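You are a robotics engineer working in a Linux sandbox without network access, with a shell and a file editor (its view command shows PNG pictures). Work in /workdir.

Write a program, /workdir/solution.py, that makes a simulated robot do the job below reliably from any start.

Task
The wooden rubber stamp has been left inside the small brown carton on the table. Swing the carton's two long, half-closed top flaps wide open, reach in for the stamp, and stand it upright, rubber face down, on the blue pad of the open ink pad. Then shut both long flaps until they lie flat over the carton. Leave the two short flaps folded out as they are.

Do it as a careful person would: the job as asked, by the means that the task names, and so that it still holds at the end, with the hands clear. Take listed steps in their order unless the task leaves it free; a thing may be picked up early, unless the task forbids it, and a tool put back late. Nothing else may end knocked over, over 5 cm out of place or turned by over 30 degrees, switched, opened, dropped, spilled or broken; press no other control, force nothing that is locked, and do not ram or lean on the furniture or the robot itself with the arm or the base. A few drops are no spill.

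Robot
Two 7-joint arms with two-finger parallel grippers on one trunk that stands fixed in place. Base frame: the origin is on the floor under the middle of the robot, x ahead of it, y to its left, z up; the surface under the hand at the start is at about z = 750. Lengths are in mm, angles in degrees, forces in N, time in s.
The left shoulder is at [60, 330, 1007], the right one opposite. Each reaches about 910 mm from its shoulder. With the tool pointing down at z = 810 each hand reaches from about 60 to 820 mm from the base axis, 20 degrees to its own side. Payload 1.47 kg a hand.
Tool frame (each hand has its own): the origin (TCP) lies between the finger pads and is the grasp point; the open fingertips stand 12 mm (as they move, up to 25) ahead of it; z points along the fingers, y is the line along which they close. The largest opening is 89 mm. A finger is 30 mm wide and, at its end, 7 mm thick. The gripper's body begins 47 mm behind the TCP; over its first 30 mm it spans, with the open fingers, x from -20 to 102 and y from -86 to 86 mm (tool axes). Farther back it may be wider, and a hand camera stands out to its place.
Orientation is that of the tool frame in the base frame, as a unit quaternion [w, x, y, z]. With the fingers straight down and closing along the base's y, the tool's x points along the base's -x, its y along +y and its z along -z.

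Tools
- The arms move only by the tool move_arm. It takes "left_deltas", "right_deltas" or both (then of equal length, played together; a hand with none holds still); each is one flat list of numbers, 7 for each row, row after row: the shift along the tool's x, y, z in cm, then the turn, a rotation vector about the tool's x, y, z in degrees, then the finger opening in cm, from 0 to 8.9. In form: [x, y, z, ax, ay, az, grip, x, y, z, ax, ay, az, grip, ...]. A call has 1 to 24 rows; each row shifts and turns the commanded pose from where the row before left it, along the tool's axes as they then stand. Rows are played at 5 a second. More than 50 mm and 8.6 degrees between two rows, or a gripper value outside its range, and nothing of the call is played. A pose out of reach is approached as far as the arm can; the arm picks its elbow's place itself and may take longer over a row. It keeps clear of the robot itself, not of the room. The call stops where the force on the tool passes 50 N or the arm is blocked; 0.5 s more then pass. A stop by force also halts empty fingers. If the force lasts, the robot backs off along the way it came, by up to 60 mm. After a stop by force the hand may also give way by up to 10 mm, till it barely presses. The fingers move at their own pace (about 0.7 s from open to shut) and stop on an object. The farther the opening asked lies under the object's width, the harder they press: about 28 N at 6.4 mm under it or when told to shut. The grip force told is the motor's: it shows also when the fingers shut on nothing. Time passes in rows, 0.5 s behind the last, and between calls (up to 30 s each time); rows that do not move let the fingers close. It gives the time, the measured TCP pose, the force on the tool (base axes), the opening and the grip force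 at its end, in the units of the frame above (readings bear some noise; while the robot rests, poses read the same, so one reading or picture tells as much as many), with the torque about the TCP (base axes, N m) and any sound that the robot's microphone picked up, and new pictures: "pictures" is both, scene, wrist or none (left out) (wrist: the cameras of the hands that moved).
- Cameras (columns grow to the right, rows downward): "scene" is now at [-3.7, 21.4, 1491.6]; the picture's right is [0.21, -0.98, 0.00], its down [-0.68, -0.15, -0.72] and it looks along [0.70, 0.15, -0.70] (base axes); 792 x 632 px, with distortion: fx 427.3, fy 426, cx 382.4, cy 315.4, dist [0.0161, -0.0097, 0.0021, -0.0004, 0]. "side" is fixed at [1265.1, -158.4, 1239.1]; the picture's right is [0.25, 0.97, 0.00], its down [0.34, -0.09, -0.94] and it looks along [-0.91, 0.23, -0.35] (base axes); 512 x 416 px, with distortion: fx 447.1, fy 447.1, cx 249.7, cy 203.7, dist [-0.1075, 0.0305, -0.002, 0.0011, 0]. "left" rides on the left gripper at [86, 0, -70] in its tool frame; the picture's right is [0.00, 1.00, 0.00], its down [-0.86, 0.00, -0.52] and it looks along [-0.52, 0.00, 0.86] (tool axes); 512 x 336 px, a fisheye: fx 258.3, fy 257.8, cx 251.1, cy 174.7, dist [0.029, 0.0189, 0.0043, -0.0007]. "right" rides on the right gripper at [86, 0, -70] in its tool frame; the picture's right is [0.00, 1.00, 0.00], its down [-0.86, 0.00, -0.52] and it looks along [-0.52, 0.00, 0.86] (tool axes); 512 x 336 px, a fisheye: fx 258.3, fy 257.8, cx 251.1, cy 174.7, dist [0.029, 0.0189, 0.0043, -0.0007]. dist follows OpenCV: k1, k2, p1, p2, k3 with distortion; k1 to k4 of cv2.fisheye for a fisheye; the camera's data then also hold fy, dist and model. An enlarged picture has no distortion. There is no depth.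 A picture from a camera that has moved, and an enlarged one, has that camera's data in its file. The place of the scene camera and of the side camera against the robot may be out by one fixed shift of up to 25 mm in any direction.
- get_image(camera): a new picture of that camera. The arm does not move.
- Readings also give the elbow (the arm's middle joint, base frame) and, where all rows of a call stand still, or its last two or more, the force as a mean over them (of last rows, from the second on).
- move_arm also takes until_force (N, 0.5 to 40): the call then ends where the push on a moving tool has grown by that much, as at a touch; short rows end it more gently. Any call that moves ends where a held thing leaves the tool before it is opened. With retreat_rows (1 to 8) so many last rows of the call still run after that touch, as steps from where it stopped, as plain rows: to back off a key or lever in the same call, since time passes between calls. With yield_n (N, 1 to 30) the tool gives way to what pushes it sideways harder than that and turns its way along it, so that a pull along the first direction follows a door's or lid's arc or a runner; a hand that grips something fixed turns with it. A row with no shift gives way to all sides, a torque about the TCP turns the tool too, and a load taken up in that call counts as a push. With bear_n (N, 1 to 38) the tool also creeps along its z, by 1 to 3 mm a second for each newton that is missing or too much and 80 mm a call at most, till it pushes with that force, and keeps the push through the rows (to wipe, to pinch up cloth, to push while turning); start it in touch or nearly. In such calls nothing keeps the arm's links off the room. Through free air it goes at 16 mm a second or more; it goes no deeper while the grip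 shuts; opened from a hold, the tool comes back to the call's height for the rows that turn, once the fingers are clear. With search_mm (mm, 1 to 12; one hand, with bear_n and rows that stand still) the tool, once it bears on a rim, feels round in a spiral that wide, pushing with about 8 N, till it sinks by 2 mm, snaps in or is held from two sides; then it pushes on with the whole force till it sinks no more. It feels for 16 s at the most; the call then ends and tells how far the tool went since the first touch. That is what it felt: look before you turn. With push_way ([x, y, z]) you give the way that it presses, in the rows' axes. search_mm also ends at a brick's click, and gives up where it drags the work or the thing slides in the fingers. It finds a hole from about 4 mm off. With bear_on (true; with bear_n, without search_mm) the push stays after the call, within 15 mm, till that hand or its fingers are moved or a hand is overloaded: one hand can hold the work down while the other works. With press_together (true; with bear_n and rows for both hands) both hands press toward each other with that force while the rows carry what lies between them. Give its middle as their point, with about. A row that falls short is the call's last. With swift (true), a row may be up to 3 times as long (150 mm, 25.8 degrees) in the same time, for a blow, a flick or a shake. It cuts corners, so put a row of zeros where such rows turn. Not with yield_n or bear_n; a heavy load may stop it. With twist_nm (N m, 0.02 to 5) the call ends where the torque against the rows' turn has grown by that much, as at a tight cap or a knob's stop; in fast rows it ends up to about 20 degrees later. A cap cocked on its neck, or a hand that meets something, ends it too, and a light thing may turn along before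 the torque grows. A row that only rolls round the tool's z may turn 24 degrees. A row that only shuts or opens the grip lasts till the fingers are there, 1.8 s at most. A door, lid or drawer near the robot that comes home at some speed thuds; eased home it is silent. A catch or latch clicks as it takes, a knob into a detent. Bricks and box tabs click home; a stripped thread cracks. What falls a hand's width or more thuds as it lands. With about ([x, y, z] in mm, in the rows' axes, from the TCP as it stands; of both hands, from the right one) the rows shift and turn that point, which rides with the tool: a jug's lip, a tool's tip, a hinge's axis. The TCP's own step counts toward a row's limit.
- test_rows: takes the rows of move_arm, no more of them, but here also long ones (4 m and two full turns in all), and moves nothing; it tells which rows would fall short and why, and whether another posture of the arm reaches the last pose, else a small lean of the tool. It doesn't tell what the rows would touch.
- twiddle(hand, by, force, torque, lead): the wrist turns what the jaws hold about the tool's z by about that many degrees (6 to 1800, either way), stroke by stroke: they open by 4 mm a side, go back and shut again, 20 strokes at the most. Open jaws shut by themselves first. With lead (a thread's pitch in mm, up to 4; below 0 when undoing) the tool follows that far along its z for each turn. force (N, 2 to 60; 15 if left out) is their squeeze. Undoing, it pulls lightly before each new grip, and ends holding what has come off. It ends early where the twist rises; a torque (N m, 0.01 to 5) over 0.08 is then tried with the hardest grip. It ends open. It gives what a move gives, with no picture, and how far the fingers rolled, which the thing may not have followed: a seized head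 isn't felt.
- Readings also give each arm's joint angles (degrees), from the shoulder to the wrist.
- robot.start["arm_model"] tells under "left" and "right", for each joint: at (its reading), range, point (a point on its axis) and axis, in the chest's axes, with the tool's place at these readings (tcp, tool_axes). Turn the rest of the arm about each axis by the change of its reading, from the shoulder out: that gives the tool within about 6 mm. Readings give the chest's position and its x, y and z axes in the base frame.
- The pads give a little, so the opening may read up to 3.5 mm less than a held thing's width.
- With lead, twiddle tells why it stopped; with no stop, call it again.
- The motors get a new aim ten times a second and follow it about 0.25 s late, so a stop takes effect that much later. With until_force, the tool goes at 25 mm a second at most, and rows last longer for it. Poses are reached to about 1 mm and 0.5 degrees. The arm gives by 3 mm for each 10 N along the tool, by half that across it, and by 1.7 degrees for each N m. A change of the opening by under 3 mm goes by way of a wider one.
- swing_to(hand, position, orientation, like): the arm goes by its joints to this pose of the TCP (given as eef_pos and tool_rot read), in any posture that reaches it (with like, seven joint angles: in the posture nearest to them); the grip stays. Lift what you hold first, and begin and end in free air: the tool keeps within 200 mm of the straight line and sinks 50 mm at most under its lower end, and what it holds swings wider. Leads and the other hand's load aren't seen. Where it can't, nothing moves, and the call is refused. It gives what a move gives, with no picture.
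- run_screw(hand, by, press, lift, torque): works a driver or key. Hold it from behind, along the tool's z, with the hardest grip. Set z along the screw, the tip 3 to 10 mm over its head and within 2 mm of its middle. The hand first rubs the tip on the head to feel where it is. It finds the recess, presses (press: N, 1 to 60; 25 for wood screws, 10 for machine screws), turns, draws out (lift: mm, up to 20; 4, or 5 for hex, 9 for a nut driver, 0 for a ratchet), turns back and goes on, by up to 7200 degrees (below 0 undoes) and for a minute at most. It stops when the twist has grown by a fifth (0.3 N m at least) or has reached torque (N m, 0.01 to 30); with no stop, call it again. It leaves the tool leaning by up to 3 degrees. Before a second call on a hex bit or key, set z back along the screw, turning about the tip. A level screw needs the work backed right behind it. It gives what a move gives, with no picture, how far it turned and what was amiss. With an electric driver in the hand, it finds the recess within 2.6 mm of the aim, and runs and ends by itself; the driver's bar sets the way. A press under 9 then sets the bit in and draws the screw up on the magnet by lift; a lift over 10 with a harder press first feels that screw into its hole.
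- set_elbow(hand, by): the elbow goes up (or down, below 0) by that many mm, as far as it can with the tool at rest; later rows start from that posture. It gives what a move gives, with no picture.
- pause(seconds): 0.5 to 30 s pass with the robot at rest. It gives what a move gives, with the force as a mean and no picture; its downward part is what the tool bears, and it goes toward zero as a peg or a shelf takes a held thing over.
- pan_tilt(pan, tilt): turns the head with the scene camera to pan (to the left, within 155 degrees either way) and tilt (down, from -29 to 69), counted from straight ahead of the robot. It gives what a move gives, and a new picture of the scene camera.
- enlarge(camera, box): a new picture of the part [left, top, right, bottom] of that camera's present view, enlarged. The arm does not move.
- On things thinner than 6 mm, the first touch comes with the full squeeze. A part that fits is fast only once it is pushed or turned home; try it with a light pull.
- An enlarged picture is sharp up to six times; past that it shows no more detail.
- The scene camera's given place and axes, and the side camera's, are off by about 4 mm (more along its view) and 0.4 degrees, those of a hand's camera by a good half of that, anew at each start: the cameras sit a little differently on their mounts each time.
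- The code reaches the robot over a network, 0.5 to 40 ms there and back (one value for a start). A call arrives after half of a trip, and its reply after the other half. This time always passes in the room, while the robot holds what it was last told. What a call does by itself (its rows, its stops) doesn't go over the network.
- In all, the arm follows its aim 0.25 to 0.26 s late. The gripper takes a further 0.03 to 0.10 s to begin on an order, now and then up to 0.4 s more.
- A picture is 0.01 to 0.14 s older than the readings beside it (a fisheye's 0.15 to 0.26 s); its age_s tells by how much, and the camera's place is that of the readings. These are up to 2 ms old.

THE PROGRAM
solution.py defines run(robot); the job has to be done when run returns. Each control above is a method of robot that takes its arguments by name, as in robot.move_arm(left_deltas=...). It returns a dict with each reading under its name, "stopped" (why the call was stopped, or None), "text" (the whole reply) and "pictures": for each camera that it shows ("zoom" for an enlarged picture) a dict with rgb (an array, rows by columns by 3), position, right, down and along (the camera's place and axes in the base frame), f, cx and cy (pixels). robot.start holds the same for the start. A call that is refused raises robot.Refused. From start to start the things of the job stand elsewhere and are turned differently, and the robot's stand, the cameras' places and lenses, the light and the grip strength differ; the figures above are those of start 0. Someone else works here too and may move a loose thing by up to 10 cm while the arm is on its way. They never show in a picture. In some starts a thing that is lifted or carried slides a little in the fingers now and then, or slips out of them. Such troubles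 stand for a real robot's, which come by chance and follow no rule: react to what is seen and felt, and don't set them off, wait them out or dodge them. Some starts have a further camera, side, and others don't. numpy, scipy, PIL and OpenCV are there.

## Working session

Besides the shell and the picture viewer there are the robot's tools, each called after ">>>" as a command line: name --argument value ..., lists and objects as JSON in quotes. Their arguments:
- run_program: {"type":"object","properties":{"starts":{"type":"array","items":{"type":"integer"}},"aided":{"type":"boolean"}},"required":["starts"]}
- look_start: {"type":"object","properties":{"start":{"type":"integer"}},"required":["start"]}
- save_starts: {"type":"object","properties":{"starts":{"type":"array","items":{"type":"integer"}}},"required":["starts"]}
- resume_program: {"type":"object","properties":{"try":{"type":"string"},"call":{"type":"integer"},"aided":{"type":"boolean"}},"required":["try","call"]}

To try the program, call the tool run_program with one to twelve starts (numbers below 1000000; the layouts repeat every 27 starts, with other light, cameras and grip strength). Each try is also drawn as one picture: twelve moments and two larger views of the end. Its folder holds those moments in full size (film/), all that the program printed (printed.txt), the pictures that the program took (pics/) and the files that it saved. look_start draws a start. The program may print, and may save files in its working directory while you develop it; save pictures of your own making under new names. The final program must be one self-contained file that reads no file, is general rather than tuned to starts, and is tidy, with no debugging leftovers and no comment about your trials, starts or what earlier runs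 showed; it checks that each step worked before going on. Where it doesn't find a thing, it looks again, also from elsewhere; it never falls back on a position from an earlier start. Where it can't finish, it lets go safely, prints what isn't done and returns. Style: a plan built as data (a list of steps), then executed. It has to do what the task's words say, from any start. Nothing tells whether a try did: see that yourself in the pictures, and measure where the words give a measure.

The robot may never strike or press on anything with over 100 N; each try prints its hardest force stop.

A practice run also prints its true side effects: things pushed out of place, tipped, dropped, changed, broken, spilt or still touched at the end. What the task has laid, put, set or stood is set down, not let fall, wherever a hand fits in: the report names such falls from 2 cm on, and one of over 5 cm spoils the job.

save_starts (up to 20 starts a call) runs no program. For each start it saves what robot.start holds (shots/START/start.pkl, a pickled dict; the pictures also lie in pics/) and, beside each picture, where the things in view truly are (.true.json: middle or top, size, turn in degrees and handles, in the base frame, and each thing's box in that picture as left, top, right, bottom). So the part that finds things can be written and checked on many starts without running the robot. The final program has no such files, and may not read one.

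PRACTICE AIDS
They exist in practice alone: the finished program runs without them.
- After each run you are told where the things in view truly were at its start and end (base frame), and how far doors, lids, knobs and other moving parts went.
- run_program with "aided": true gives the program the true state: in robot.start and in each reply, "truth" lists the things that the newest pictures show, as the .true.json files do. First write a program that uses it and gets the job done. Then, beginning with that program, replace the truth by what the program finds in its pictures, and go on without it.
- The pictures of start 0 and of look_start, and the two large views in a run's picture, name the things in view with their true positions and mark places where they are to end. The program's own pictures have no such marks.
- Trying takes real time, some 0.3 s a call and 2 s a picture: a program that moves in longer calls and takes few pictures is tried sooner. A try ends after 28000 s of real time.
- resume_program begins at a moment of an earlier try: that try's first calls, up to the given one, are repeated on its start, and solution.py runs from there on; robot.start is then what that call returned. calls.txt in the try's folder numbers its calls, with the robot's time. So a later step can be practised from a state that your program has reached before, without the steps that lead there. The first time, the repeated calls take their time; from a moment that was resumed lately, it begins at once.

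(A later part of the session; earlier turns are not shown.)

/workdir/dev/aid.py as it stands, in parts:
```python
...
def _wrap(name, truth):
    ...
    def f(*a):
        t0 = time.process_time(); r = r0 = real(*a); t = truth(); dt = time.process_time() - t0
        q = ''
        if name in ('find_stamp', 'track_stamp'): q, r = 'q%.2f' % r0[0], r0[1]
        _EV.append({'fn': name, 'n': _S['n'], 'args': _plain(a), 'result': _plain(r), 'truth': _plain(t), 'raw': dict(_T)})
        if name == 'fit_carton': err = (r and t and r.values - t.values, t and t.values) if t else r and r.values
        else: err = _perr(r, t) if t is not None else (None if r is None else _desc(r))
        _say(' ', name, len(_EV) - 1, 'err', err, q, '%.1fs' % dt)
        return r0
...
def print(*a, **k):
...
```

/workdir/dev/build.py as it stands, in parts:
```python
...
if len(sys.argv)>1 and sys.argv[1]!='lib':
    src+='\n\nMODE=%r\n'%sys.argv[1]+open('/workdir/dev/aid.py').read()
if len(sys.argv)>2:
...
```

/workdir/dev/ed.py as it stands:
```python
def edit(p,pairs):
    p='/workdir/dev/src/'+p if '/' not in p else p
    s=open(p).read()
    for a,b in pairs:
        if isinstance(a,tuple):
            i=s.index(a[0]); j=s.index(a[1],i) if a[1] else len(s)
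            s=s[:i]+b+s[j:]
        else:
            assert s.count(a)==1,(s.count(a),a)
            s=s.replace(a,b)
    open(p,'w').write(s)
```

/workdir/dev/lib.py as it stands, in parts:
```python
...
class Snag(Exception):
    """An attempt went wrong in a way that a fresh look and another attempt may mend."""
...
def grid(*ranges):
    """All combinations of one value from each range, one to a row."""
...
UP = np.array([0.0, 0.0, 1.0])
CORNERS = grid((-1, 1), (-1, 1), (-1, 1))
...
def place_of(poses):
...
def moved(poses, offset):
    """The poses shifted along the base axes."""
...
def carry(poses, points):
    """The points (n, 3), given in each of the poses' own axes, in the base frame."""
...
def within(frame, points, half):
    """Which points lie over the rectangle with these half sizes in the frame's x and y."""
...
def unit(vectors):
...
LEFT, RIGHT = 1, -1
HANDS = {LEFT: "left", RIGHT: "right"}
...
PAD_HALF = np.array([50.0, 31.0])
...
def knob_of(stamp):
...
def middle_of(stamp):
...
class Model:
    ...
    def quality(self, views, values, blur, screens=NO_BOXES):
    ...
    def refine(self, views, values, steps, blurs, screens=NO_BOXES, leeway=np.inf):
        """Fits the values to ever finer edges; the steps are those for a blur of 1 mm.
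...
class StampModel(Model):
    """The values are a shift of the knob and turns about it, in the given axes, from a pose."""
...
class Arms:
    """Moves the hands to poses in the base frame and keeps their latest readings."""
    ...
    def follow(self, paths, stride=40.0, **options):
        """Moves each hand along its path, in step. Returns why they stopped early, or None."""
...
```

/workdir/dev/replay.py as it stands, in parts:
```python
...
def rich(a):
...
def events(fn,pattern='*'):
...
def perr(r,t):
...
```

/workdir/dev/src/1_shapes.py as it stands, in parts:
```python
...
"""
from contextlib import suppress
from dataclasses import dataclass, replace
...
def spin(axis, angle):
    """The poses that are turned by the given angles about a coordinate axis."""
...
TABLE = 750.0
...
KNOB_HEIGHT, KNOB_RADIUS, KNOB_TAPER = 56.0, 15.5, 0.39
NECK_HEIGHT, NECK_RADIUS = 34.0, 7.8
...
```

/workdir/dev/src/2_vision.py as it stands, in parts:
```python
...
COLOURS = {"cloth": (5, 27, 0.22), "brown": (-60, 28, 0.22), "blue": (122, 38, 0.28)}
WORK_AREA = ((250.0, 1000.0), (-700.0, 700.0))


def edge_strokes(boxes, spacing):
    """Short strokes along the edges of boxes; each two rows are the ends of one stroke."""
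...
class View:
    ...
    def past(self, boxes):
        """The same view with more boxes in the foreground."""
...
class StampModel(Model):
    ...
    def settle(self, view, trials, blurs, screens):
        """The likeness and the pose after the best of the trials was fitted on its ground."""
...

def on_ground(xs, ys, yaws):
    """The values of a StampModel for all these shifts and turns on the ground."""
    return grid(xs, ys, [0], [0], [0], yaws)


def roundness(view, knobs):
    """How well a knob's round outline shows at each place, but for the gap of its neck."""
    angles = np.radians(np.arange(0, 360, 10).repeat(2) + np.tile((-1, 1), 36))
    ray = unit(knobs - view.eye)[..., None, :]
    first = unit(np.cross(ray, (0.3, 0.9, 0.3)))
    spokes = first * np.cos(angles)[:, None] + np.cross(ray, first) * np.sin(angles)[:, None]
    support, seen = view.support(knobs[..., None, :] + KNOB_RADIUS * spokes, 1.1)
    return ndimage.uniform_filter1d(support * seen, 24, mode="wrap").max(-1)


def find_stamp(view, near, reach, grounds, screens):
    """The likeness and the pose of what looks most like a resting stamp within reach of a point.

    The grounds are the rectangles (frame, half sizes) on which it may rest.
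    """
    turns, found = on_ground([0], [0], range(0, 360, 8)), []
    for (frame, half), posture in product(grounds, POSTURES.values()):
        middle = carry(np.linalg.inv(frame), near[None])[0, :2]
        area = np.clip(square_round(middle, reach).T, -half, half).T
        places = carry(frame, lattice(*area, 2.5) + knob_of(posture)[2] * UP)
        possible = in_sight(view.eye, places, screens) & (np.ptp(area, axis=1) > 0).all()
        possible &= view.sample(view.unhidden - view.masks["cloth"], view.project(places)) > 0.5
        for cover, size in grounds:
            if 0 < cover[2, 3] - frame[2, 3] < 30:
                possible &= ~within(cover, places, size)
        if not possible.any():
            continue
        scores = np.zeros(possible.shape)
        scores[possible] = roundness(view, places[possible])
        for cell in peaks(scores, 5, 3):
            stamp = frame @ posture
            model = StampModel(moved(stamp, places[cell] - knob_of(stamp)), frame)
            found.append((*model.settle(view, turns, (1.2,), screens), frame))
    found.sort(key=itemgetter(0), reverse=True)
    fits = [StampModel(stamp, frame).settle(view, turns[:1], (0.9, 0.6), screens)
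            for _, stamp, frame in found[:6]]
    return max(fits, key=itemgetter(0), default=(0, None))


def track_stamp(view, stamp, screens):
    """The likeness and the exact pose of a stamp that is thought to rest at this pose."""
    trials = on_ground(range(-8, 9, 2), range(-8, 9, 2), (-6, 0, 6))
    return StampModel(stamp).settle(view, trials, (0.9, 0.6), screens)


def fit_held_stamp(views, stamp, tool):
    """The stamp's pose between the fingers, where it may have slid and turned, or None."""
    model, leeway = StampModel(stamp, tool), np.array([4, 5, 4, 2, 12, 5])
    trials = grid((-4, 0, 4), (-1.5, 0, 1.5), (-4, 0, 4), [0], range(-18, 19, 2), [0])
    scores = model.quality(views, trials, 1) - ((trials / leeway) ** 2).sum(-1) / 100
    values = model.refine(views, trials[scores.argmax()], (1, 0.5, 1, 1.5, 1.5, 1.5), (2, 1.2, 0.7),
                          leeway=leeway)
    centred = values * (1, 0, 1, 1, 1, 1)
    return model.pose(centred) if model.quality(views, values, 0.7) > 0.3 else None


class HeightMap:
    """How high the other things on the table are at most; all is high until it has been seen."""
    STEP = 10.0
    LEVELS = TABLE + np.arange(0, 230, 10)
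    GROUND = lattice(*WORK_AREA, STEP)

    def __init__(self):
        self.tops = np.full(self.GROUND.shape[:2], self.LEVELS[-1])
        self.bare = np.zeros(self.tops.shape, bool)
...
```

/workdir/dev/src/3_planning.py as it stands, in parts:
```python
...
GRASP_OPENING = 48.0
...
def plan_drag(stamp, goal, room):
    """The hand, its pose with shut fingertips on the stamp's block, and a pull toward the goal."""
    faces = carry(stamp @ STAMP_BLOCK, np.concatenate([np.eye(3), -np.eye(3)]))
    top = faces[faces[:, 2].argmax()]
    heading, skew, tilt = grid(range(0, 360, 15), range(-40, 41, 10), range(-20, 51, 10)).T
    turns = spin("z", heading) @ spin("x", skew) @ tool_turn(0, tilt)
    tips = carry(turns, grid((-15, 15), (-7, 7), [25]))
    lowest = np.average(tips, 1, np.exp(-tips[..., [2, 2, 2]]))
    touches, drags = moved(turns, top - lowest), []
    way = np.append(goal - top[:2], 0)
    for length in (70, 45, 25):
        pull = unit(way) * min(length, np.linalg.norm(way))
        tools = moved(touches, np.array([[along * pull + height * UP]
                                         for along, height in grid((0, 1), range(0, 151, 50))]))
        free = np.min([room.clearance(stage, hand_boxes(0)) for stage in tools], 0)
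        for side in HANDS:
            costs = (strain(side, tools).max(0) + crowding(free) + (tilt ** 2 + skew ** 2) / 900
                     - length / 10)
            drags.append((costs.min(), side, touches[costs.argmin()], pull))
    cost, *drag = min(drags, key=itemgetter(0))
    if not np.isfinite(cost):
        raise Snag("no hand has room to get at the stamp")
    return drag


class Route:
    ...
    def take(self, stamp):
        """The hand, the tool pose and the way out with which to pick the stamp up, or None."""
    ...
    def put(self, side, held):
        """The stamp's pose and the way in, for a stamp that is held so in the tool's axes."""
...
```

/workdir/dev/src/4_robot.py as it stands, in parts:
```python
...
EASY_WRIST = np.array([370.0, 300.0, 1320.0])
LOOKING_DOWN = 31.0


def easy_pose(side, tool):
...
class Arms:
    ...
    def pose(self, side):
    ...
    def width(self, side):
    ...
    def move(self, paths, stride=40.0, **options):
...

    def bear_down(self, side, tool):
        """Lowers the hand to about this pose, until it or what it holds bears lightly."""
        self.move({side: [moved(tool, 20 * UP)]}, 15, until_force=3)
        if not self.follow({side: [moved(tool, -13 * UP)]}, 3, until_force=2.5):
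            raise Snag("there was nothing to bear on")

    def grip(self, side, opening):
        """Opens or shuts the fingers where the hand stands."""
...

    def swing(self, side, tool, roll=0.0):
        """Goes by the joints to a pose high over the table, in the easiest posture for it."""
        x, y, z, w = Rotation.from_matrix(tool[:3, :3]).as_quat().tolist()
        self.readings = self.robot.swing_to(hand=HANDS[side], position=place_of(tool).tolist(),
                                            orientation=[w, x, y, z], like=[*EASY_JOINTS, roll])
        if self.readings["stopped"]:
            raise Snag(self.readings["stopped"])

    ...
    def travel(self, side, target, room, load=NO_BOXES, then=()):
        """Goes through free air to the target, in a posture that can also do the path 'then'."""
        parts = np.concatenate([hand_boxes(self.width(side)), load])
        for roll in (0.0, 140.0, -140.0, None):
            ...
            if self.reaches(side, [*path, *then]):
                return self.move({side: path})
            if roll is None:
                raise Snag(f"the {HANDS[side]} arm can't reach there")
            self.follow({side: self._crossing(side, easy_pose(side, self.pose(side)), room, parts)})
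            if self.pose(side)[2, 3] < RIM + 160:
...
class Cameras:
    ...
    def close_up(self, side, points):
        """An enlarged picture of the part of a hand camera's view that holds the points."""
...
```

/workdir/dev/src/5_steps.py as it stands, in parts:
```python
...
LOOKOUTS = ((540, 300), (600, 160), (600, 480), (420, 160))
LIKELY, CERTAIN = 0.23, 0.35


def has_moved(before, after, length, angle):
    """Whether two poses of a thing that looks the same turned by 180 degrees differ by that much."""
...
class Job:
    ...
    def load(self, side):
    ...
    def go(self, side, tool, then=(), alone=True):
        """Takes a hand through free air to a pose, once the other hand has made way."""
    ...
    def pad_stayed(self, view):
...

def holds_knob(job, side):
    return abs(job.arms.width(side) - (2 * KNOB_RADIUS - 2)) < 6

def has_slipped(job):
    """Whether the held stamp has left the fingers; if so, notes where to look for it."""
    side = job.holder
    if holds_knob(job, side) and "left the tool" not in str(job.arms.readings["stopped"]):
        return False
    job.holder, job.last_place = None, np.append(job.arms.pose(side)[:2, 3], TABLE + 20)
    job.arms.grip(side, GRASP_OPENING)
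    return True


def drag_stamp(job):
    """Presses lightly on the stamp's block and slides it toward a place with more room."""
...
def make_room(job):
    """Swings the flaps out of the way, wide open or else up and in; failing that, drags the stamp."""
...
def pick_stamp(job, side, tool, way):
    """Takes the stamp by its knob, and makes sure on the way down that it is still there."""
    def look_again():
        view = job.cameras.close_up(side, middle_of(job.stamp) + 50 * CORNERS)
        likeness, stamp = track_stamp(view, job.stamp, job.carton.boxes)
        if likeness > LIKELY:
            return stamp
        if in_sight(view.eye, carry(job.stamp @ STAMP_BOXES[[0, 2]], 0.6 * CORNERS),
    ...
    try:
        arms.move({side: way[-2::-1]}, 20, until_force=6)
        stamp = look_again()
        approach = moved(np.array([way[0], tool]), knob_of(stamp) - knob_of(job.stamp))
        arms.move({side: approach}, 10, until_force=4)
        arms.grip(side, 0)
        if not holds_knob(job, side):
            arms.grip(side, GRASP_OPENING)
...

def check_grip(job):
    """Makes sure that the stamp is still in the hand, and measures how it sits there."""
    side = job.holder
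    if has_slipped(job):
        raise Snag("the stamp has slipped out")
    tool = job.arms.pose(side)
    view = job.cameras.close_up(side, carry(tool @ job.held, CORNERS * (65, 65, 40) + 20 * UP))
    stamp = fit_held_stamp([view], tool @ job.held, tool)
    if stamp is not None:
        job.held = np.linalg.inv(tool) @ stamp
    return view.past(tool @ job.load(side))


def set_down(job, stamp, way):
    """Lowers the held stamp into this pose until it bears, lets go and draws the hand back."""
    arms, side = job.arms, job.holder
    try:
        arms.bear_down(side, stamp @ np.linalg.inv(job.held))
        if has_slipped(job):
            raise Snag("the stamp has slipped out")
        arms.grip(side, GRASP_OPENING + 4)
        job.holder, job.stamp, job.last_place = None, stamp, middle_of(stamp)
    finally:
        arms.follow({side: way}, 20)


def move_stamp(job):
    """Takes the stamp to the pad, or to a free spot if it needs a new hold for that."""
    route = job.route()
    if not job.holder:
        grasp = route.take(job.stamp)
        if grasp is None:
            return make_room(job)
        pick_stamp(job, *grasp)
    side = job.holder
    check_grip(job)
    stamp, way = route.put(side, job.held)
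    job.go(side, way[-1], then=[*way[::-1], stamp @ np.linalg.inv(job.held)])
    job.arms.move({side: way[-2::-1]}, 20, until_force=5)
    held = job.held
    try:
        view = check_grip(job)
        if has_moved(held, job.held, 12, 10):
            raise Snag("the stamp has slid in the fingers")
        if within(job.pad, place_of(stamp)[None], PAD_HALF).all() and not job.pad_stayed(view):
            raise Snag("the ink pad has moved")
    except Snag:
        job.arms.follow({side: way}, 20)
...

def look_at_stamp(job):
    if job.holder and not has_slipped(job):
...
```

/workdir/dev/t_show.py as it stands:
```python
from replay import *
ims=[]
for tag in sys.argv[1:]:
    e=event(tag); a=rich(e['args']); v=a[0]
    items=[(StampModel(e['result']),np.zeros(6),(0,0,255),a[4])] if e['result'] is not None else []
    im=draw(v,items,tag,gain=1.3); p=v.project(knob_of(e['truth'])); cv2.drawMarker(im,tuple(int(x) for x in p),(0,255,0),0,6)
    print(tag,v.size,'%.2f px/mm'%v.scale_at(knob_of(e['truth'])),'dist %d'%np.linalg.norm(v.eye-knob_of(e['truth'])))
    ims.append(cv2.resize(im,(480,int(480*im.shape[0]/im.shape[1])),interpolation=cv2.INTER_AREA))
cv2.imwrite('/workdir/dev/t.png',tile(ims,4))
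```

View /workdir/dev/t.png

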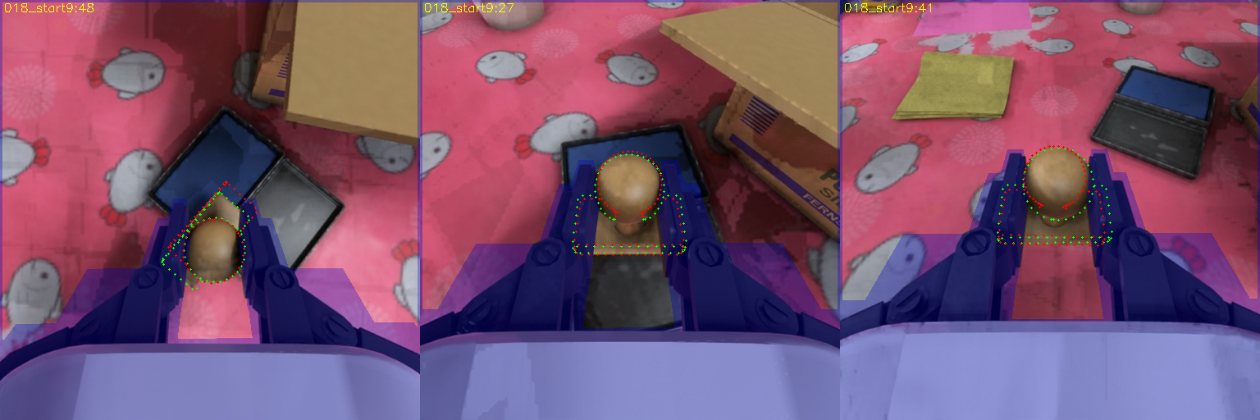

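```bash
cd /workdir; grep -n "track_stamp 23" -B4 -A8 runs/018_start0/log.txt | sed -E 's/ +/ /g' | cut -c1-170; grep -E "^ *14[5-9]|^ *15[0-4]" runs/018_start0/calls.txt | cut -c1-200; cd dev; python3 t_show.py 018_start1:15 018_start1:16 018_start1:20 018_start0:23 018_start0:24; cp t.png t2.png
```

```text
121- fit_pad 22 err [ 0.7 -0.4 0. ] [0. 0. 0.7] 0.3s
122- 147 303s move_ l [ 550 64 1098] h-2 t32 w88.9 F0.8 J [ 7 -8 22 116 -6 39 37] e1302 
123- 149 308s move_ r [ 499 -536 932] h-134 t38 w88.6 F0.5 J [-34 4 -7 125 48 59 66] e1292 
124- 150 309s move_ r [ 499 -536 932] h-134 t38 w48.0 F0.5 J [-34 4 -7 125 48 58 66] e1294 
125: track_stamp 23 err [-1.4 3.7 1.8] [1.9 0.4 0. ] q0.57 0.6s
126- 152 315s move_ r [ 499 -534 829] h-134 t38 w48.0 F0.3 J [-37 15 -2 128 57 48 53] e1275 
127- MOVED rubber stamp [517.0, -515.0, 765.0] [484.0, -577.0, 766.0] -45.0 89 since 151
128- track_stamp 24 err [34.3 47. -1. ] [ -1. -16.5 -0.1] q0.09 0.4s
129- 154 317s move_ r [ 498 -533 933] h-136 t39 w48.0 F1.0 J [-36 3 -4 125 48 58 66] e1294 
130->> stand the stamp on the ink pad: the stamp has moved
131- 156 322s move_ r [ 497 -484 951] h-60 t31 w48.0 F0.5 J [-28 -12 15 140 -36 34 74] e1302 
132- 157 324s move_ r [ 497 -484 951] h-60 t31 w88.7 F1.0 J [-28 -12 15 140 -36 34 74] e1302 
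133- find_stamp 25 err [-1.2 -1. -1. ] [-1. -2.1 -0. ] q0.49 1.6s
145 280.1 s enlarge
146 299.9 s test_rows
147 302.9 s move_arm
148 302.9 s test_rows
149 308.1 s move_arm
150 309.4 s move_arm
151 309.5 s enlarge
152 315.0 s move_arm
153 315.0 s enlarge
154 317.4 s move_armTraceback (most recent call last):
  File "/workdir/dev/t_show.py", line 5, in <module>
    items=[(StampModel(e['result']),np.zeros(6),(0,0,255),a[4])] if e['result'] is not None else []
                                                          ~^^^
IndexError: list index out of range
```

```bash
cd /workdir/dev; sed -i 's/a\[4\]/a[-1]/g' t_show.py; cat t_show.py; python3 t_show.py 018_start1:15 018_start1:16 018_start1:20 018_start1:29 018_start0:23 018_start0:24
```

```text
from replay import *
ims=[]
for tag in sys.argv[1:]:
    e=event(tag); a=rich(e['args']); v=a[0]
    items=[(StampModel(e['result']),np.zeros(6),(0,0,255),a[-1])] if e['result'] is not None else []
    im=draw(v,items,tag,gain=1.3); p=v.project(knob_of(e['truth'])); cv2.drawMarker(im,tuple(int(x) for x in p),(0,255,0),0,6)
    print(tag,v.size,'%.2f px/mm'%v.scale_at(knob_of(e['truth'])),'dist %d'%np.linalg.norm(v.eye-knob_of(e['truth'])))
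    ims.append(cv2.resize(im,(480,int(480*im.shape[0]/im.shape[1])),interpolation=cv2.INTER_AREA))
cv2.imwrite('/workdir/dev/t.png',tile(ims,4))
018_start1:15 [512 512] 3.17 px/mm dist 256
018_start1:16 [512 512] 2.72 px/mm dist 156
018_start1:20 [512 512] 3.16 px/mm dist 257
018_start1:29 [512 512] 2.73 px/mm dist 154
018_start0:23 [512 512] 2.71 px/mm dist 205
018_start0:24 [512 512] 5.11 px/mm dist 83
```

View /workdir/dev/t.png

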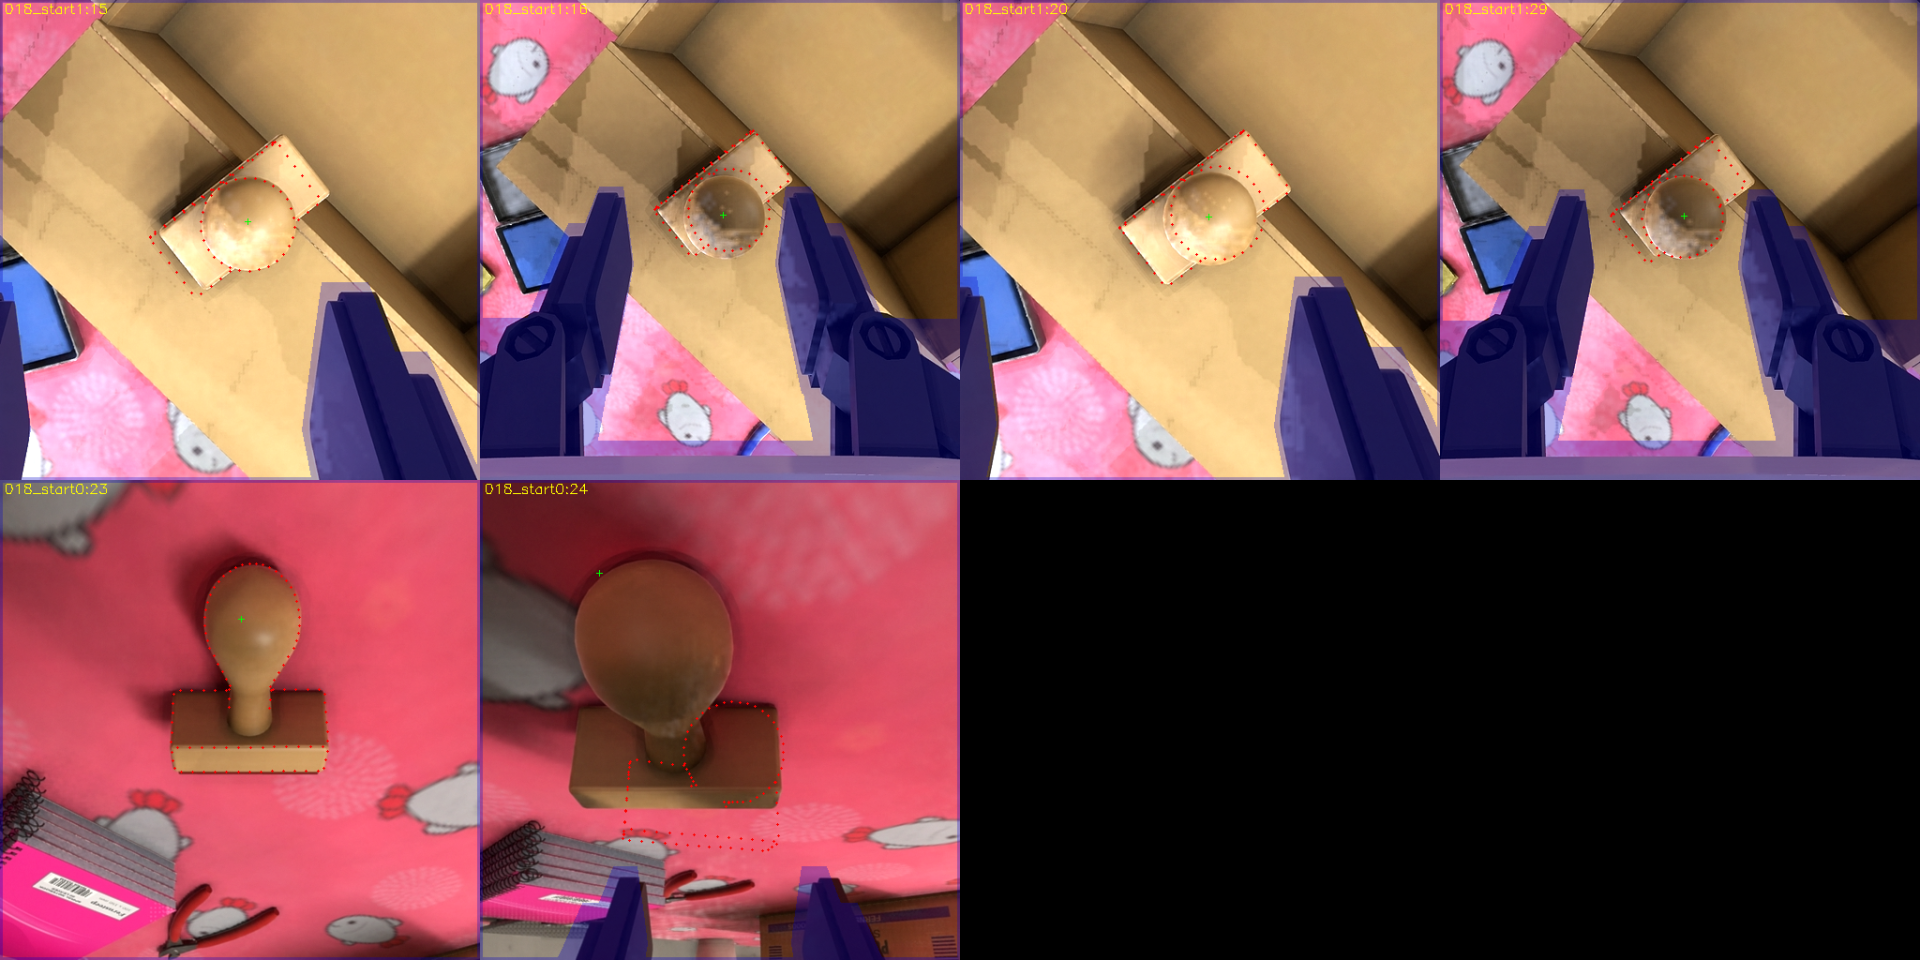

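```bash
cd /workdir/dev; cat > t_held.py <<'E'
from replay import *
EV=[(tag,rich(e['args']),e['truth']) for tag,e in events('fit_held_stamp','01[1234678]*') if e['truth'] is not None]
EV=[x for x in EV if np.linalg.norm(knob_of(x[2])-place_of(x[1][2]))<25]
def fit(views,stamp,tool,lee,blurs,gain):
    m=StampModel(stamp,tool); lee=np.array(lee); z=np.zeros(6)
    v=m.refine(views,z,(1,.5,1,1.5,1.5,1.5),blurs,leeway=lee)
    return m,v,m.quality(views,v,.7),m.quality(views,z,.7)
cfgs=[[([4,5,4,2,7,5],(2.5,1.4,.7),0),([4,4,4,4,4,4],(2.5,1.4,.7),0)],[([3,3,3,2.5,2.5,3],(3,1.6,.8),0),([2,3,2,2,2,2],(3,1.6,.8),0)]][int(sys.argv[1])]
for cfg in cfgs:
  for pert in ((0,0,0,0,0,0),(0,0,0,7,0,0),(0,0,0,0,8,0),(0,0,0,0,-8,0),'down'):
    R=[];t0=time.time()
    for tag,a,t in EV[::2]+EV[-9::2]:
        views,_,tool=a
        s=moved(t,7*UP) if pert=='down' else StampModel(t,tool).pose(np.array(pert,float))
        m,v,q,q0=fit(views,s,tool,*cfg); r=m.pose(v*(1,0,1,1,1,1)); o,w=perr(r,t); R.append((np.linalg.norm(o),np.linalg.norm(w[:2]),q))
    R=np.array(R); print(len(R),cfg[0],pert,'pos',np.percentile(R[:,0],(50,90,100)),'tilt',np.percentile(R[:,1],(50,90,100)),'q %.2f %.2f'%(R[:,2].min(),np.median(R[:,2])),flush=True)
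E
export OMP_NUM_THREADS=1 OPENBLAS_NUM_THREADS=1; (timeout 570 python3 t_held.py 0 > /tmp/a.txt 2>&1 &) ; timeout 570 python3 t_held.py 1; sleep 5; cat /tmp/a.txt
```

```text
50 [3, 3, 3, 2.5, 2.5, 3] (0, 0, 0, 0, 0, 0) pos [2.  3.7 4.8] tilt [1.5 2.7 4.3] q 0.41 0.58
50 [3, 3, 3, 2.5, 2.5, 3] (0, 0, 0, 7, 0, 0) pos [4.9 7.6 8.6] tilt [4.9 7.8 8.4] q 0.33 0.52
50 [3, 3, 3, 2.5, 2.5, 3] (0, 0, 0, 0, 8, 0) pos [ 4.4  8.7 15.6] tilt [ 4.8  8.4 11.7] q 0.30 0.50
50 [3, 3, 3, 2.5, 2.5, 3] (0, 0, 0, 0, -8, 0) pos [ 4.3  7.1 12.2] tilt [ 5.5  8.5 10.7] q 0.29 0.50
50 [3, 3, 3, 2.5, 2.5, 3] down pos [4.9 6.8 9. ] tilt [1.4 2.7 3.8] q 0.38 0.56
50 [2, 3, 2, 2, 2, 2] (0, 0, 0, 0, 0, 0) pos [1.8 3.4 4.3] tilt [1.3 2.3 4.1] q 0.40 0.57
50 [2, 3, 2, 2, 2, 2] (0, 0, 0, 7, 0, 0) pos [5.  7.1 8.1] tilt [5.  6.9 8.2] q 0.33 0.50
50 [2, 3, 2, 2, 2, 2] (0, 0, 0, 0, 8, 0) pos [ 4.4  8.3 15.1] tilt [ 5.5  7.7 10.9] q 0.28 0.49
50 [2, 3, 2, 2, 2, 2] (0, 0, 0, 0, -8, 0) pos [6.1 8.3 9.4] tilt [6.5 8.5 9.6] q 0.24 0.47
50 [2, 3, 2, 2, 2, 2] down pos [5.7 6.9 9.1] tilt [1.1 2.4 3.8] q 0.31 0.53
50 [4, 5, 4, 2, 7, 5] (0, 0, 0, 0, 0, 0) pos [2.9 4.8 5.6] tilt [1.6 2.8 5.1] q 0.36 0.59
50 [4, 5, 4, 2, 7, 5] (0, 0, 0, 7, 0, 0) pos [ 6.4  9.3 11.1] tilt [ 6.   9.  11.6] q 0.35 0.53
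50 [4, 5, 4, 2, 7, 5] (0, 0, 0, 0, 8, 0) pos [ 2.4  4.8 16.5] tilt [ 2.2  3.8 11.6] q 0.41 0.57
50 [4, 5, 4, 2, 7, 5] (0, 0, 0, 0, -8, 0) pos [ 3.3  6.5 13.7] tilt [ 2.6  7.  12.3] q 0.31 0.57
50 [4, 5, 4, 2, 7, 5] down pos [3.9 6.2 9.1] tilt [1.9 2.9 8.1] q 0.39 0.58
50 [4, 4, 4, 4, 4, 4] (0, 0, 0, 0, 0, 0) pos [3.  4.7 8.3] tilt [1.6 2.7 6.7] q 0.45 0.59
50 [4, 4, 4, 4, 4, 4] (0, 0, 0, 7, 0, 0) pos [ 5.   9.1 11.6] tilt [ 4.6  9.  11.9] q 0.33 0.55
50 [4, 4, 4, 4, 4, 4] (0, 0, 0, 0, 8, 0) pos [ 4.   6.1 17.7] tilt [ 4.1  5.9 15.5] q 0.36 0.55
```

```bash
cd /workdir; sed -n 178,186p runs/018_start9/calls.txt; python3 dev/build.py lib; python3 - <<'E'
s=open('dev/lib.py').read()
s+='''
def run(robot):
    arms=Arms(robot); arms.openings[LEFT]=0
    def show(t):
        r=arms.readings; print(t,np.round(r['left_eef_pos']),np.round(r['left_joint angles']),np.round(r['left_elbow']),r['stopped'],round(r['clock']))
    show('start')
    arms.readings=robot.set_elbow(hand='left',by=250); show('raised'); print(arms.readings['text'][:300])
    p=arms.pose(LEFT)
    for path in ([moved(p,(8,-8,-72))],[moved(p,(44,-44,-75))],[moved(p,(8,-8,-72))],[p]):
        print(arms.follow({LEFT:path},20,until_force=5)); show('m')
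'''
open('solution.py','w').write(s)
E
```

```text
178 369.7 s move_arm
179 371.8 s move_arm
180 371.8 s enlarge
181 374.3 s test_rows
182 378.4 s move_arm
183 381.6 s move_arm
184 381.7 s test_rows
185 383.8 s move_arm
186 383.8 s enlarge
1703 lines
```

>>> resume_program --try "018_start9" --call 182

```text
start 9: the program ran to its end; ended at 394 s after 5 calls; force stops 0; side effects: stamp tipped; stamp was dropped, not set down; rubber stamp was let fall 19 cm into its place; picture: runs/019_start9/film.png
truly, at the start (base frame, mm): small carton front flap middle [600.0, -99.0, 911.0], turned to 42.0 degrees (shut 0.0, open 170.0); small carton back flap middle [600.0, 19.0, 911.0], turned to 42.0 degrees (shut 0.0, open 170.0); rubber stamp middle [600.0, -40.0, 790.0], turned -90.0 degrees; ink pad top [742.0, 135.0, 764.0], turned 62.0 degrees; small carton left flap middle [435.0, -40.0, 880.0], turned to 170.0 degrees (shut 0.0, open 170.0); small carton middle [600.0, -40.0, 815.0], turned 0.0 degrees; wire nippers middle [370.0, 285.0, 754.0], turned -94.0 degrees; blue nipper grip middle [404.0, 280.0, 754.0], turned to 22.0 degrees (shut 22.0, open 0.0); top blue notebook cover middle [406.0, 513.0, 912.0], turned to -0.0 degrees (shut 0.0, open 178.0); notebook middle [406.0, 511.0, 909.0], turned -86.0 degrees; notebook middle [403.0, 507.0, 903.0], turned -87.0 degrees; notebook middle [398.0, 505.0, 896.0], turned -86.0 degrees; notebook middle [401.0, 500.0, 890.0], turned -86.0 degrees; notebook middle [401.0, 498.0, 883.0], turned -85.0 degrees; notebook middle [402.0, 495.0, 877.0], turned -85.0 degrees; notebook middle [403.0, 494.0, 870.0], turned -86.0 degrees
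truly, at the end (base frame, mm): small carton front flap middle [600.0, -173.0, 888.0], turned to 166.3 degrees (shut 0.0, open 170.0); small carton back flap middle [600.0, 94.0, 888.0], turned to 166.1 degrees (shut 0.0, open 170.0); rubber stamp middle [528.0, -15.0, 769.0], turned -78.0 degrees; ink pad top [742.0, 135.0, 764.0], turned 62.0 degrees; ink pad middle [710.0, 152.0, 758.0], turned 62.0 degrees; duster middle [768.0, 403.0, 754.0]; small carton right flap middle [765.0, -40.0, 880.0], turned to 170.0 degrees (shut 0.0, open 170.0); small carton middle [600.0, -39.0, 815.0], turned 0.0 degrees; blue nipper grip middle [404.0, 280.0, 754.0], turned to 22.0 degrees (shut 22.0, open 0.0); wire nippers middle [657.0, -305.0, 754.0], turned 180.0 degrees; wire nippers middle [370.0, 285.0, 754.0], turned -94.0 degrees; red nipper grip middle [654.0, -339.0, 754.0], turned to 22.0 degrees (shut 22.0, open 0.0); small carton left flap middle [435.0, -39.0, 880.0], turned to 170.0 degrees (shut 0.0, open 170.0); top pink notebook cover middle [675.0, -439.0, 783.0], turned to -0.0 degrees (shut 0.0, open 178.0); notebook middle [665.0, -441.0, 780.0], turned -90.0 degrees; notebook middle [666.0, -443.0, 773.0], turned -89.0 degrees
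truly, parts that move: small carton front flap turns from 0 (shut) to 170 (open) degrees: 42 at the start, 41.9 to 166.3 on the way, 166.3 at the end; small carton back flap turns from 0 (shut) to 170 (open) degrees: 42 at the start, 42 to 166.1 on the way, 166.1 at the end; small carton left flap turns from 0 (shut) to 170 (open) degrees: 170 at the start, 170 to 170 on the way, 170 at the end; blue nipper grip turns from 22 (shut) to 0 (open) degrees: 22 at the start, 22 to 22 on the way, 22 at the end; top blue notebook cover turns from 0 (shut) to 178 (open) degrees: -0 at the start, -0 to -0 on the way, -0 at the end; small carton right flap turns from 0 (shut) to 170 (open) degrees: 170 at the start, 170 to 170 on the way, 170 at the end; red nipper grip turns from 22 (shut) to 0 (open) degrees: 22 at the start, 22 to 22 on the way, 22 at the end; top pink notebook cover turns from 0 (shut) to 178 (open) degrees: -0 at the start, -0 to -0 on the way, -0 at the end
start [657. 228. 927.] [ 108.  -67. -104.  130.  -19.   -7.  -59.] [ 198.  574. 1110.] None 379
raised [657. 229. 927.] [ 124.  -30. -119.  121.   95.   27. -142.] [ 193.  445. 1248.] None 381
clock: 381.1
left_eef_pos: [657.2, 228.9, 927.0]
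left_tool_rot: [0.229, 0.754, -0.335, 0.517]
left_ft_force: [0.2, -0.1, 0.0]
left_torque: [-0.02, 0.0, 0.03]
left_gripper_width: 0.2
left_grip_force: 21.2
left_joint angles: [123.9, -30.3, -118.9, 120.8, 95.1, 26.7, -142.1]
left_elbow: [193.0, 445.4, 
None
m [665. 220. 856.] [ 130.  -42. -125.  117.  100.   24. -156.] [ 234.  471. 1204.] None 385
None
m [701. 185. 852.] [ 139.  -48. -126.  108.  101.   19. -156.] [ 267.  456. 1181.] None 388
None
m [665. 221. 855.] [ 131.  -43. -125.  117.  100.   24. -156.] [ 235.  469. 1203.] None 390
None
m [657. 229. 926.] [ 124.  -31. -118.  121.   95.   26. -142.] [ 192.  450. 1246.] None 394
```

```bash
cd /workdir/dev; python3 - <<'E'
from ed import edit
edit('2_vision.py',[(('def track_stamp(','class HeightMap'),'''def track_stamp(view, stamp, screens):
    """The exact pose of a stamp that rests at about this pose, maybe a little aslant, or None."""
    shifts = range(-8, 9, 2)
    for tilts in ([0], (-5, 0, 5)):
        trials = grid(shifts, shifts, [0], tilts, tilts, (-6, 0, 6))
        likeness, pose = StampModel(stamp).settle(view, trials, (0.9, 0.6), screens)
        if likeness > LIKELY:
            return pose
    return None


def fit_held_stamp(views, stamp, tool):
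    """The stamp's pose between the fingers, where it may have slid and turned, or None."""
    model = StampModel(stamp, tool)
    values = model.refine(views, np.zeros(6), (1, 0.5, 1, 1.5, 1.5, 1.5), (2.5, 1.4, 0.7),
                          leeway=np.array([4, 5, 4, 3, 5, 4]))
    centred = values * (1, 0, 1, 1, 1, 1)
    return model.pose(centred) if model.quality(views, values, 0.7) > 0.25 else None


'''),
(('def on_ground(','def roundness('),''),
('on_ground([0], [0], range(0, 360, 8)), []','grid(*[[0]] * 5, range(0, 360, 8)), []'),
('''WORK_AREA = ((250.0, 1000.0), (-700.0, 700.0))
''','''WORK_AREA = ((250.0, 1000.0), (-700.0, 700.0))
# How like a stamp something must look to be taken for one, and to end the search.
LIKELY, CERTAIN = 0.23, 0.35
'''),
])
edit('3_planning.py',[('''    top = faces[faces[:, 2].argmax()]
''','''    way, axis = np.append(goal - middle_of(stamp)[:2], 0), stamp[:3, 2]
    # A block that is to go first is pressed behind its edge, so that it doesn't roll over.
    contact = faces[faces[:, 2].argmax()] + 12 * max(0, -unit(way) @ axis) * axis
'''),
('moved(turns, top - lowest), []','moved(turns, contact - lowest), []'),
('''    way = np.append(goal - top[:2], 0)
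''','''    way[:2] = goal - contact[:2]
'''),
])
edit('4_robot.py',[('''                return self.move({side: path})
''','''                self.move({side: path})
                return self.raise_elbow(side)
'''),
('''    def swing(self, side''','''    def raise_elbow(self, side):
        """Keeps the forearm off tall things when the elbow has swung out and down."""
        if self.readings[f"{HANDS[side]}_elbow"][2] < LOWEST_ELBOW:
            self.readings = self.robot.set_elbow(hand=HANDS[side], by=130)

    def swing(self, side'''),
('LOOKING_DOWN = 31.0\n','LOOKING_DOWN = 31.0\nLOWEST_ELBOW = 1150.0\n')])
edit('5_steps.py',[('LIKELY, CERTAIN = 0.23, 0.35\n',''),
('''        likeness, stamp = track_stamp(view, job.stamp, job.carton.boxes)
        if likeness > LIKELY:
''','''        stamp = track_stamp(view, job.stamp, job.carton.boxes)
        if stamp is not None:
'''),
(('def check_grip(','def set_down('),'''def check_grip(job):
    if has_slipped(job):
        raise Snag("the stamp has slipped out")


def check_aim(job, stamp):
    """Measures how the stamp sits in the fingers, and that the pad it is meant for has stayed."""
    check_grip(job)
    side, before = job.holder, job.held
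    tool = job.arms.pose(side)
    view = job.cameras.close_up(side, carry(tool @ before, CORNERS * (65, 65, 40) + 20 * UP))
    seen = fit_held_stamp([view], tool @ before, tool)
    if seen is not None:
        job.held = np.linalg.inv(tool) @ seen
    if has_moved(before, job.held, 12, 10):
        raise Snag("the stamp has slid in the fingers")
    if (within(job.pad, place_of(stamp)[None], PAD_HALF).all()
            and not job.pad_stayed(view.past(tool @ job.load(side)))):
        raise Snag("the ink pad has moved")


'''),
(('def set_down(','def look_at_stamp('),'''def set_down(job, stamp, way):
    """Lowers the held stamp into this pose until it bears, lets go and draws the hand back."""
    arms, side = job.arms, job.holder
    job.go(side, way[-1], then=[*way[::-1], stamp @ np.linalg.inv(job.held)])
    back = way[-1:]
    try:
        arms.move({side: way[-2::-1]}, 20, until_force=5)
        back = way
        check_aim(job, stamp)
        arms.bear_down(side, stamp @ np.linalg.inv(job.held))
        check_grip(job)
        arms.grip(side, GRASP_OPENING + 4)
        job.holder, job.stamp, job.last_place = None, stamp, middle_of(stamp)
    except Snag:
        if job.holder:
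            check_grip(job)
        raise
    finally:
        arms.follow({side: back}, 20)


def move_stamp(job):
    """Takes the stamp to the pad, or to a free spot if it needs a new hold for that."""
    route = job.route()
    if not job.holder:
        grasp = route.take(job.stamp)
        if grasp is None:
            return make_room(job)
        pick_stamp(job, *grasp)
    check_grip(job)
    set_down(job, *route.put(job.holder, job.held))


'''),
])
E
grep -n "def set_down" -A36 src/5_steps.py | head -5
```

```text
358:def set_down(job, stamp, way):
359-    """Lowers the held stamp into this pose until it bears, lets go and draws the hand back."""
360-    arms, side = job.arms, job.holder
361-    job.go(side, way[-1], then=[*way[::-1], stamp @ np.linalg.inv(job.held)])
362-    back = way[-1:]
```

```bash
cd /workdir/dev; python3 - <<'E'
from ed import edit
edit('1_shapes.py',[('from contextlib import suppress','from contextlib import contextmanager, suppress')])
edit('4_robot.py',[('''    def bear_down(self''','''    @contextmanager
    def reaching_in(self, side, way):
        """Takes the hand in along a way out, and back out from wherever it has got to."""
        def depth(poses):
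            return np.linalg.norm(place_of(poses) - place_of(way[-1]), axis=-1)

        try:
            self.move({side: way[-2::-1]}, 20, until_force=5)
            yield
        finally:
            self.follow({side: way[depth(way) <= depth(self.pose(side))]}, 22)

    def bear_down(self''')])
edit('5_steps.py',[
(('def holds_knob(','def drag_stamp('),'''def has_slipped(job):
    """Whether the held stamp has left the fingers; if so, notes where to look for it."""
    side = job.holder
    if job.arms.width(side) > NECK_RADIUS:
        return False
    job.holder, job.last_place = None, np.append(job.arms.pose(side)[:2, 3], TABLE + 20)
    return True


'''),
('''    try:
        arms.move({side: way[-2::-1]}, 20, until_force=6)
        stamp = look_again()''','''    with arms.reaching_in(side, way):
        stamp = look_again()'''),
('if not holds_knob(job, side):','if abs(arms.width(side) - 2 * KNOB_RADIUS) > 6:'),
('''    finally:
        arms.follow({side: way}, 25)
''',''),
(('    back = way[-1:]','def move_stamp('),'''    with arms.reaching_in(side, way):
        check_aim(job, stamp)
        arms.bear_down(side, stamp @ np.linalg.inv(job.held))
        check_grip(job)
        arms.grip(side, GRASP_OPENING + 4)
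        job.holder, job.stamp, job.last_place = None, stamp, middle_of(stamp)


'''),
])
edit('/workdir/dev/aid.py',[("if name in ('find_stamp', 'track_stamp'):","if name == 'find_stamp':")])
E
python3 build.py lib; cat > t_track.py <<'E'
from replay import *
rng=np.random.default_rng(0)
for fn in ('track_stamp',):
  for tag,e in events(fn,'018*'):
    v,st,sc=rich(e['args']); t0=time.time(); r=track_stamp(v,st,sc); dt=time.time()-t0
    lost=[track_stamp(v,moved(st,25*spin('z',a)[:3,0]),sc) is not None for a in rng.uniform(0,360,3)]
    print(tag,None if r is None else perr(r,e['truth']),'%.1fs'%dt,lost)
E
timeout 500 python3 t_track.py
```

```text
1708 lines
018_start0:9 (array([ 1.4, -0.8,  0. ]), array([ 0. ,  0. , -0.4])) 0.5s [False, False, False]
018_start0:10 (array([ 2. , -0.9,  0. ]), array([0. , 0. , 1.1])) 0.6s [False, False, False]
018_start0:16 (array([ 0.2, -4.8, -1. ]), array([-1. , -0.5, -0. ])) 0.5s [False, True, False]
018_start0:17 (array([ 0.4, -4.5, -1. ]), array([-1. , -0.9, -0. ])) 0.5s [False, False, False]
018_start0:23 (array([-1.4,  3.7,  1.8]), array([1.9, 0.4, 0. ])) 0.6s [False, False, False]
018_start0:24 None 1.7s [False, False, False]
018_start0:28 (array([ 0.7,  2.6, -1. ]), array([-1. , -1.4, -0. ])) 0.6s [False, False, False]
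018_start0:29 (array([ 1.2,  2. , -1. ]), array([-1. , -2.8, -0. ])) 0.5s [True, False, True]
018_start0:34 (array([0.3, 0. , 0. ]), array([0. , 0. , 1.5])) 0.4s [False, False, False]
018_start0:35 (array([1.2, 0.1, 0. ]), array([0. , 0. , 1.7])) 0.6s [False, False, False]
018_start1:9 (array([ 0.3, -0.8,  0. ]), array([ 0. ,  0. , -1.3])) 0.4s [False, False, False]
018_start1:10 (array([ 0.5, -1.3,  0. ]), array([ 0. ,  0. , -0.8])) 0.6s [False, False, False]
018_start1:15 (array([0.1, 5.4, 1.8]), array([-0.1,  5. , -1.1])) 0.5s [False, False, False]
018_start1:16 (array([0.6, 0.1, 0.8]), array([ 0.5,  0.1, -0.8])) 2.2s [False, False, False]
018_start1:20 (array([-0.1,  0.4,  1. ]), array([0.2, 0.1, 0.7])) 1.8s [False, False, False]
018_start1:24 (array([0.2, 0.8, 1. ]), array([0.4, 0.1, 0.8])) 1.9s [False, False, False]
018_start1:28 (array([0.7, 4.6, 1.8]), array([-0.1,  5. , -0.3])) 0.5s [False, False, False]
018_start1:29 (array([1.1, 5.1, 1.8]), array([-0.2,  5. ,  0.6])) 0.5s [False, False, False]
018_start3:9 (array([0.9, 2.3, 0. ]), array([0. , 0. , 0.4])) 0.4s [False, False, False]
018_start3:10 (array([0.9, 2.9, 0. ]), array([0. , 0. , 0.2])) 0.7s [False, False, False]
018_start3:14 (array([-1.1,  0. ,  0. ]), array([ 0. ,  0. , -1.6])) 0.6s [False, False, False]
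018_start3:15 (array([-0.9, -0.7,  0. ]), array([0. , 0. , 1.5])) 0.6s [True, False, False]
018_start9:9 (array([-1.1,  1. ,  0. ]), array([0. , 0. , 0.8])) 0.5s [False, False, False]
018_start9:10 (array([0.2, 0.6, 0. ]), array([0. , 0. , 0.1])) 0.6s [False, False, False]
018_start9:17 (array([ 1.6,  0.5, -1. ]), array([-1. , -0.9, -0. ])) 0.5s [False, False, False]
018_start9:18 (array([ 1.6, -0.4, -1. ]), array([-1. , -0.9, -0. ])) 0.6s [False, False, False]
018_start9:24 (array([-2.1,  0.3,  1.8]), array([1.9, 0.5, 0. ])) 0.6s [False, False, False]
018_start9:25 (array([-1.4, -0.1,  1.8]), array([1.9, 0.6, 0. ])) 0.4s [False, False, False]
018_start9:34 (array([-2.7, -1. ,  1.8]), array([1.9, 1.6, 0. ])) 0.6s [False, False, False]
018_start9:35 (array([-1.6, -0.6,  1.8]), array([ 1.9,  1.1, -0. ])) 0.4s [False, False, False]
018_start9:45 (array([0.3, 1.3, 0. ]), array([ 0. ,  0. , -0.7])) 0.3s [False, False, False]
018_start9:46 (array([0.7, 0.5, 0. ]), array([ 0.,  0., -1.])) 0.5s [False, False, False]
```

```bash
cd /workdir; python3 dev/build.py log "{0:dict(drop=[(0,25)],refuse=1),9:dict(drop=[(0.12,30)],refuse=1),2:dict(drop=[(0.75,-30)]),4:dict(drop=[(0.55,25)],refuse=2),5:dict(drop=[(0.07,-35)],carton=(0.0,30,-40,8))}"
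```

```text
1851 lines
```

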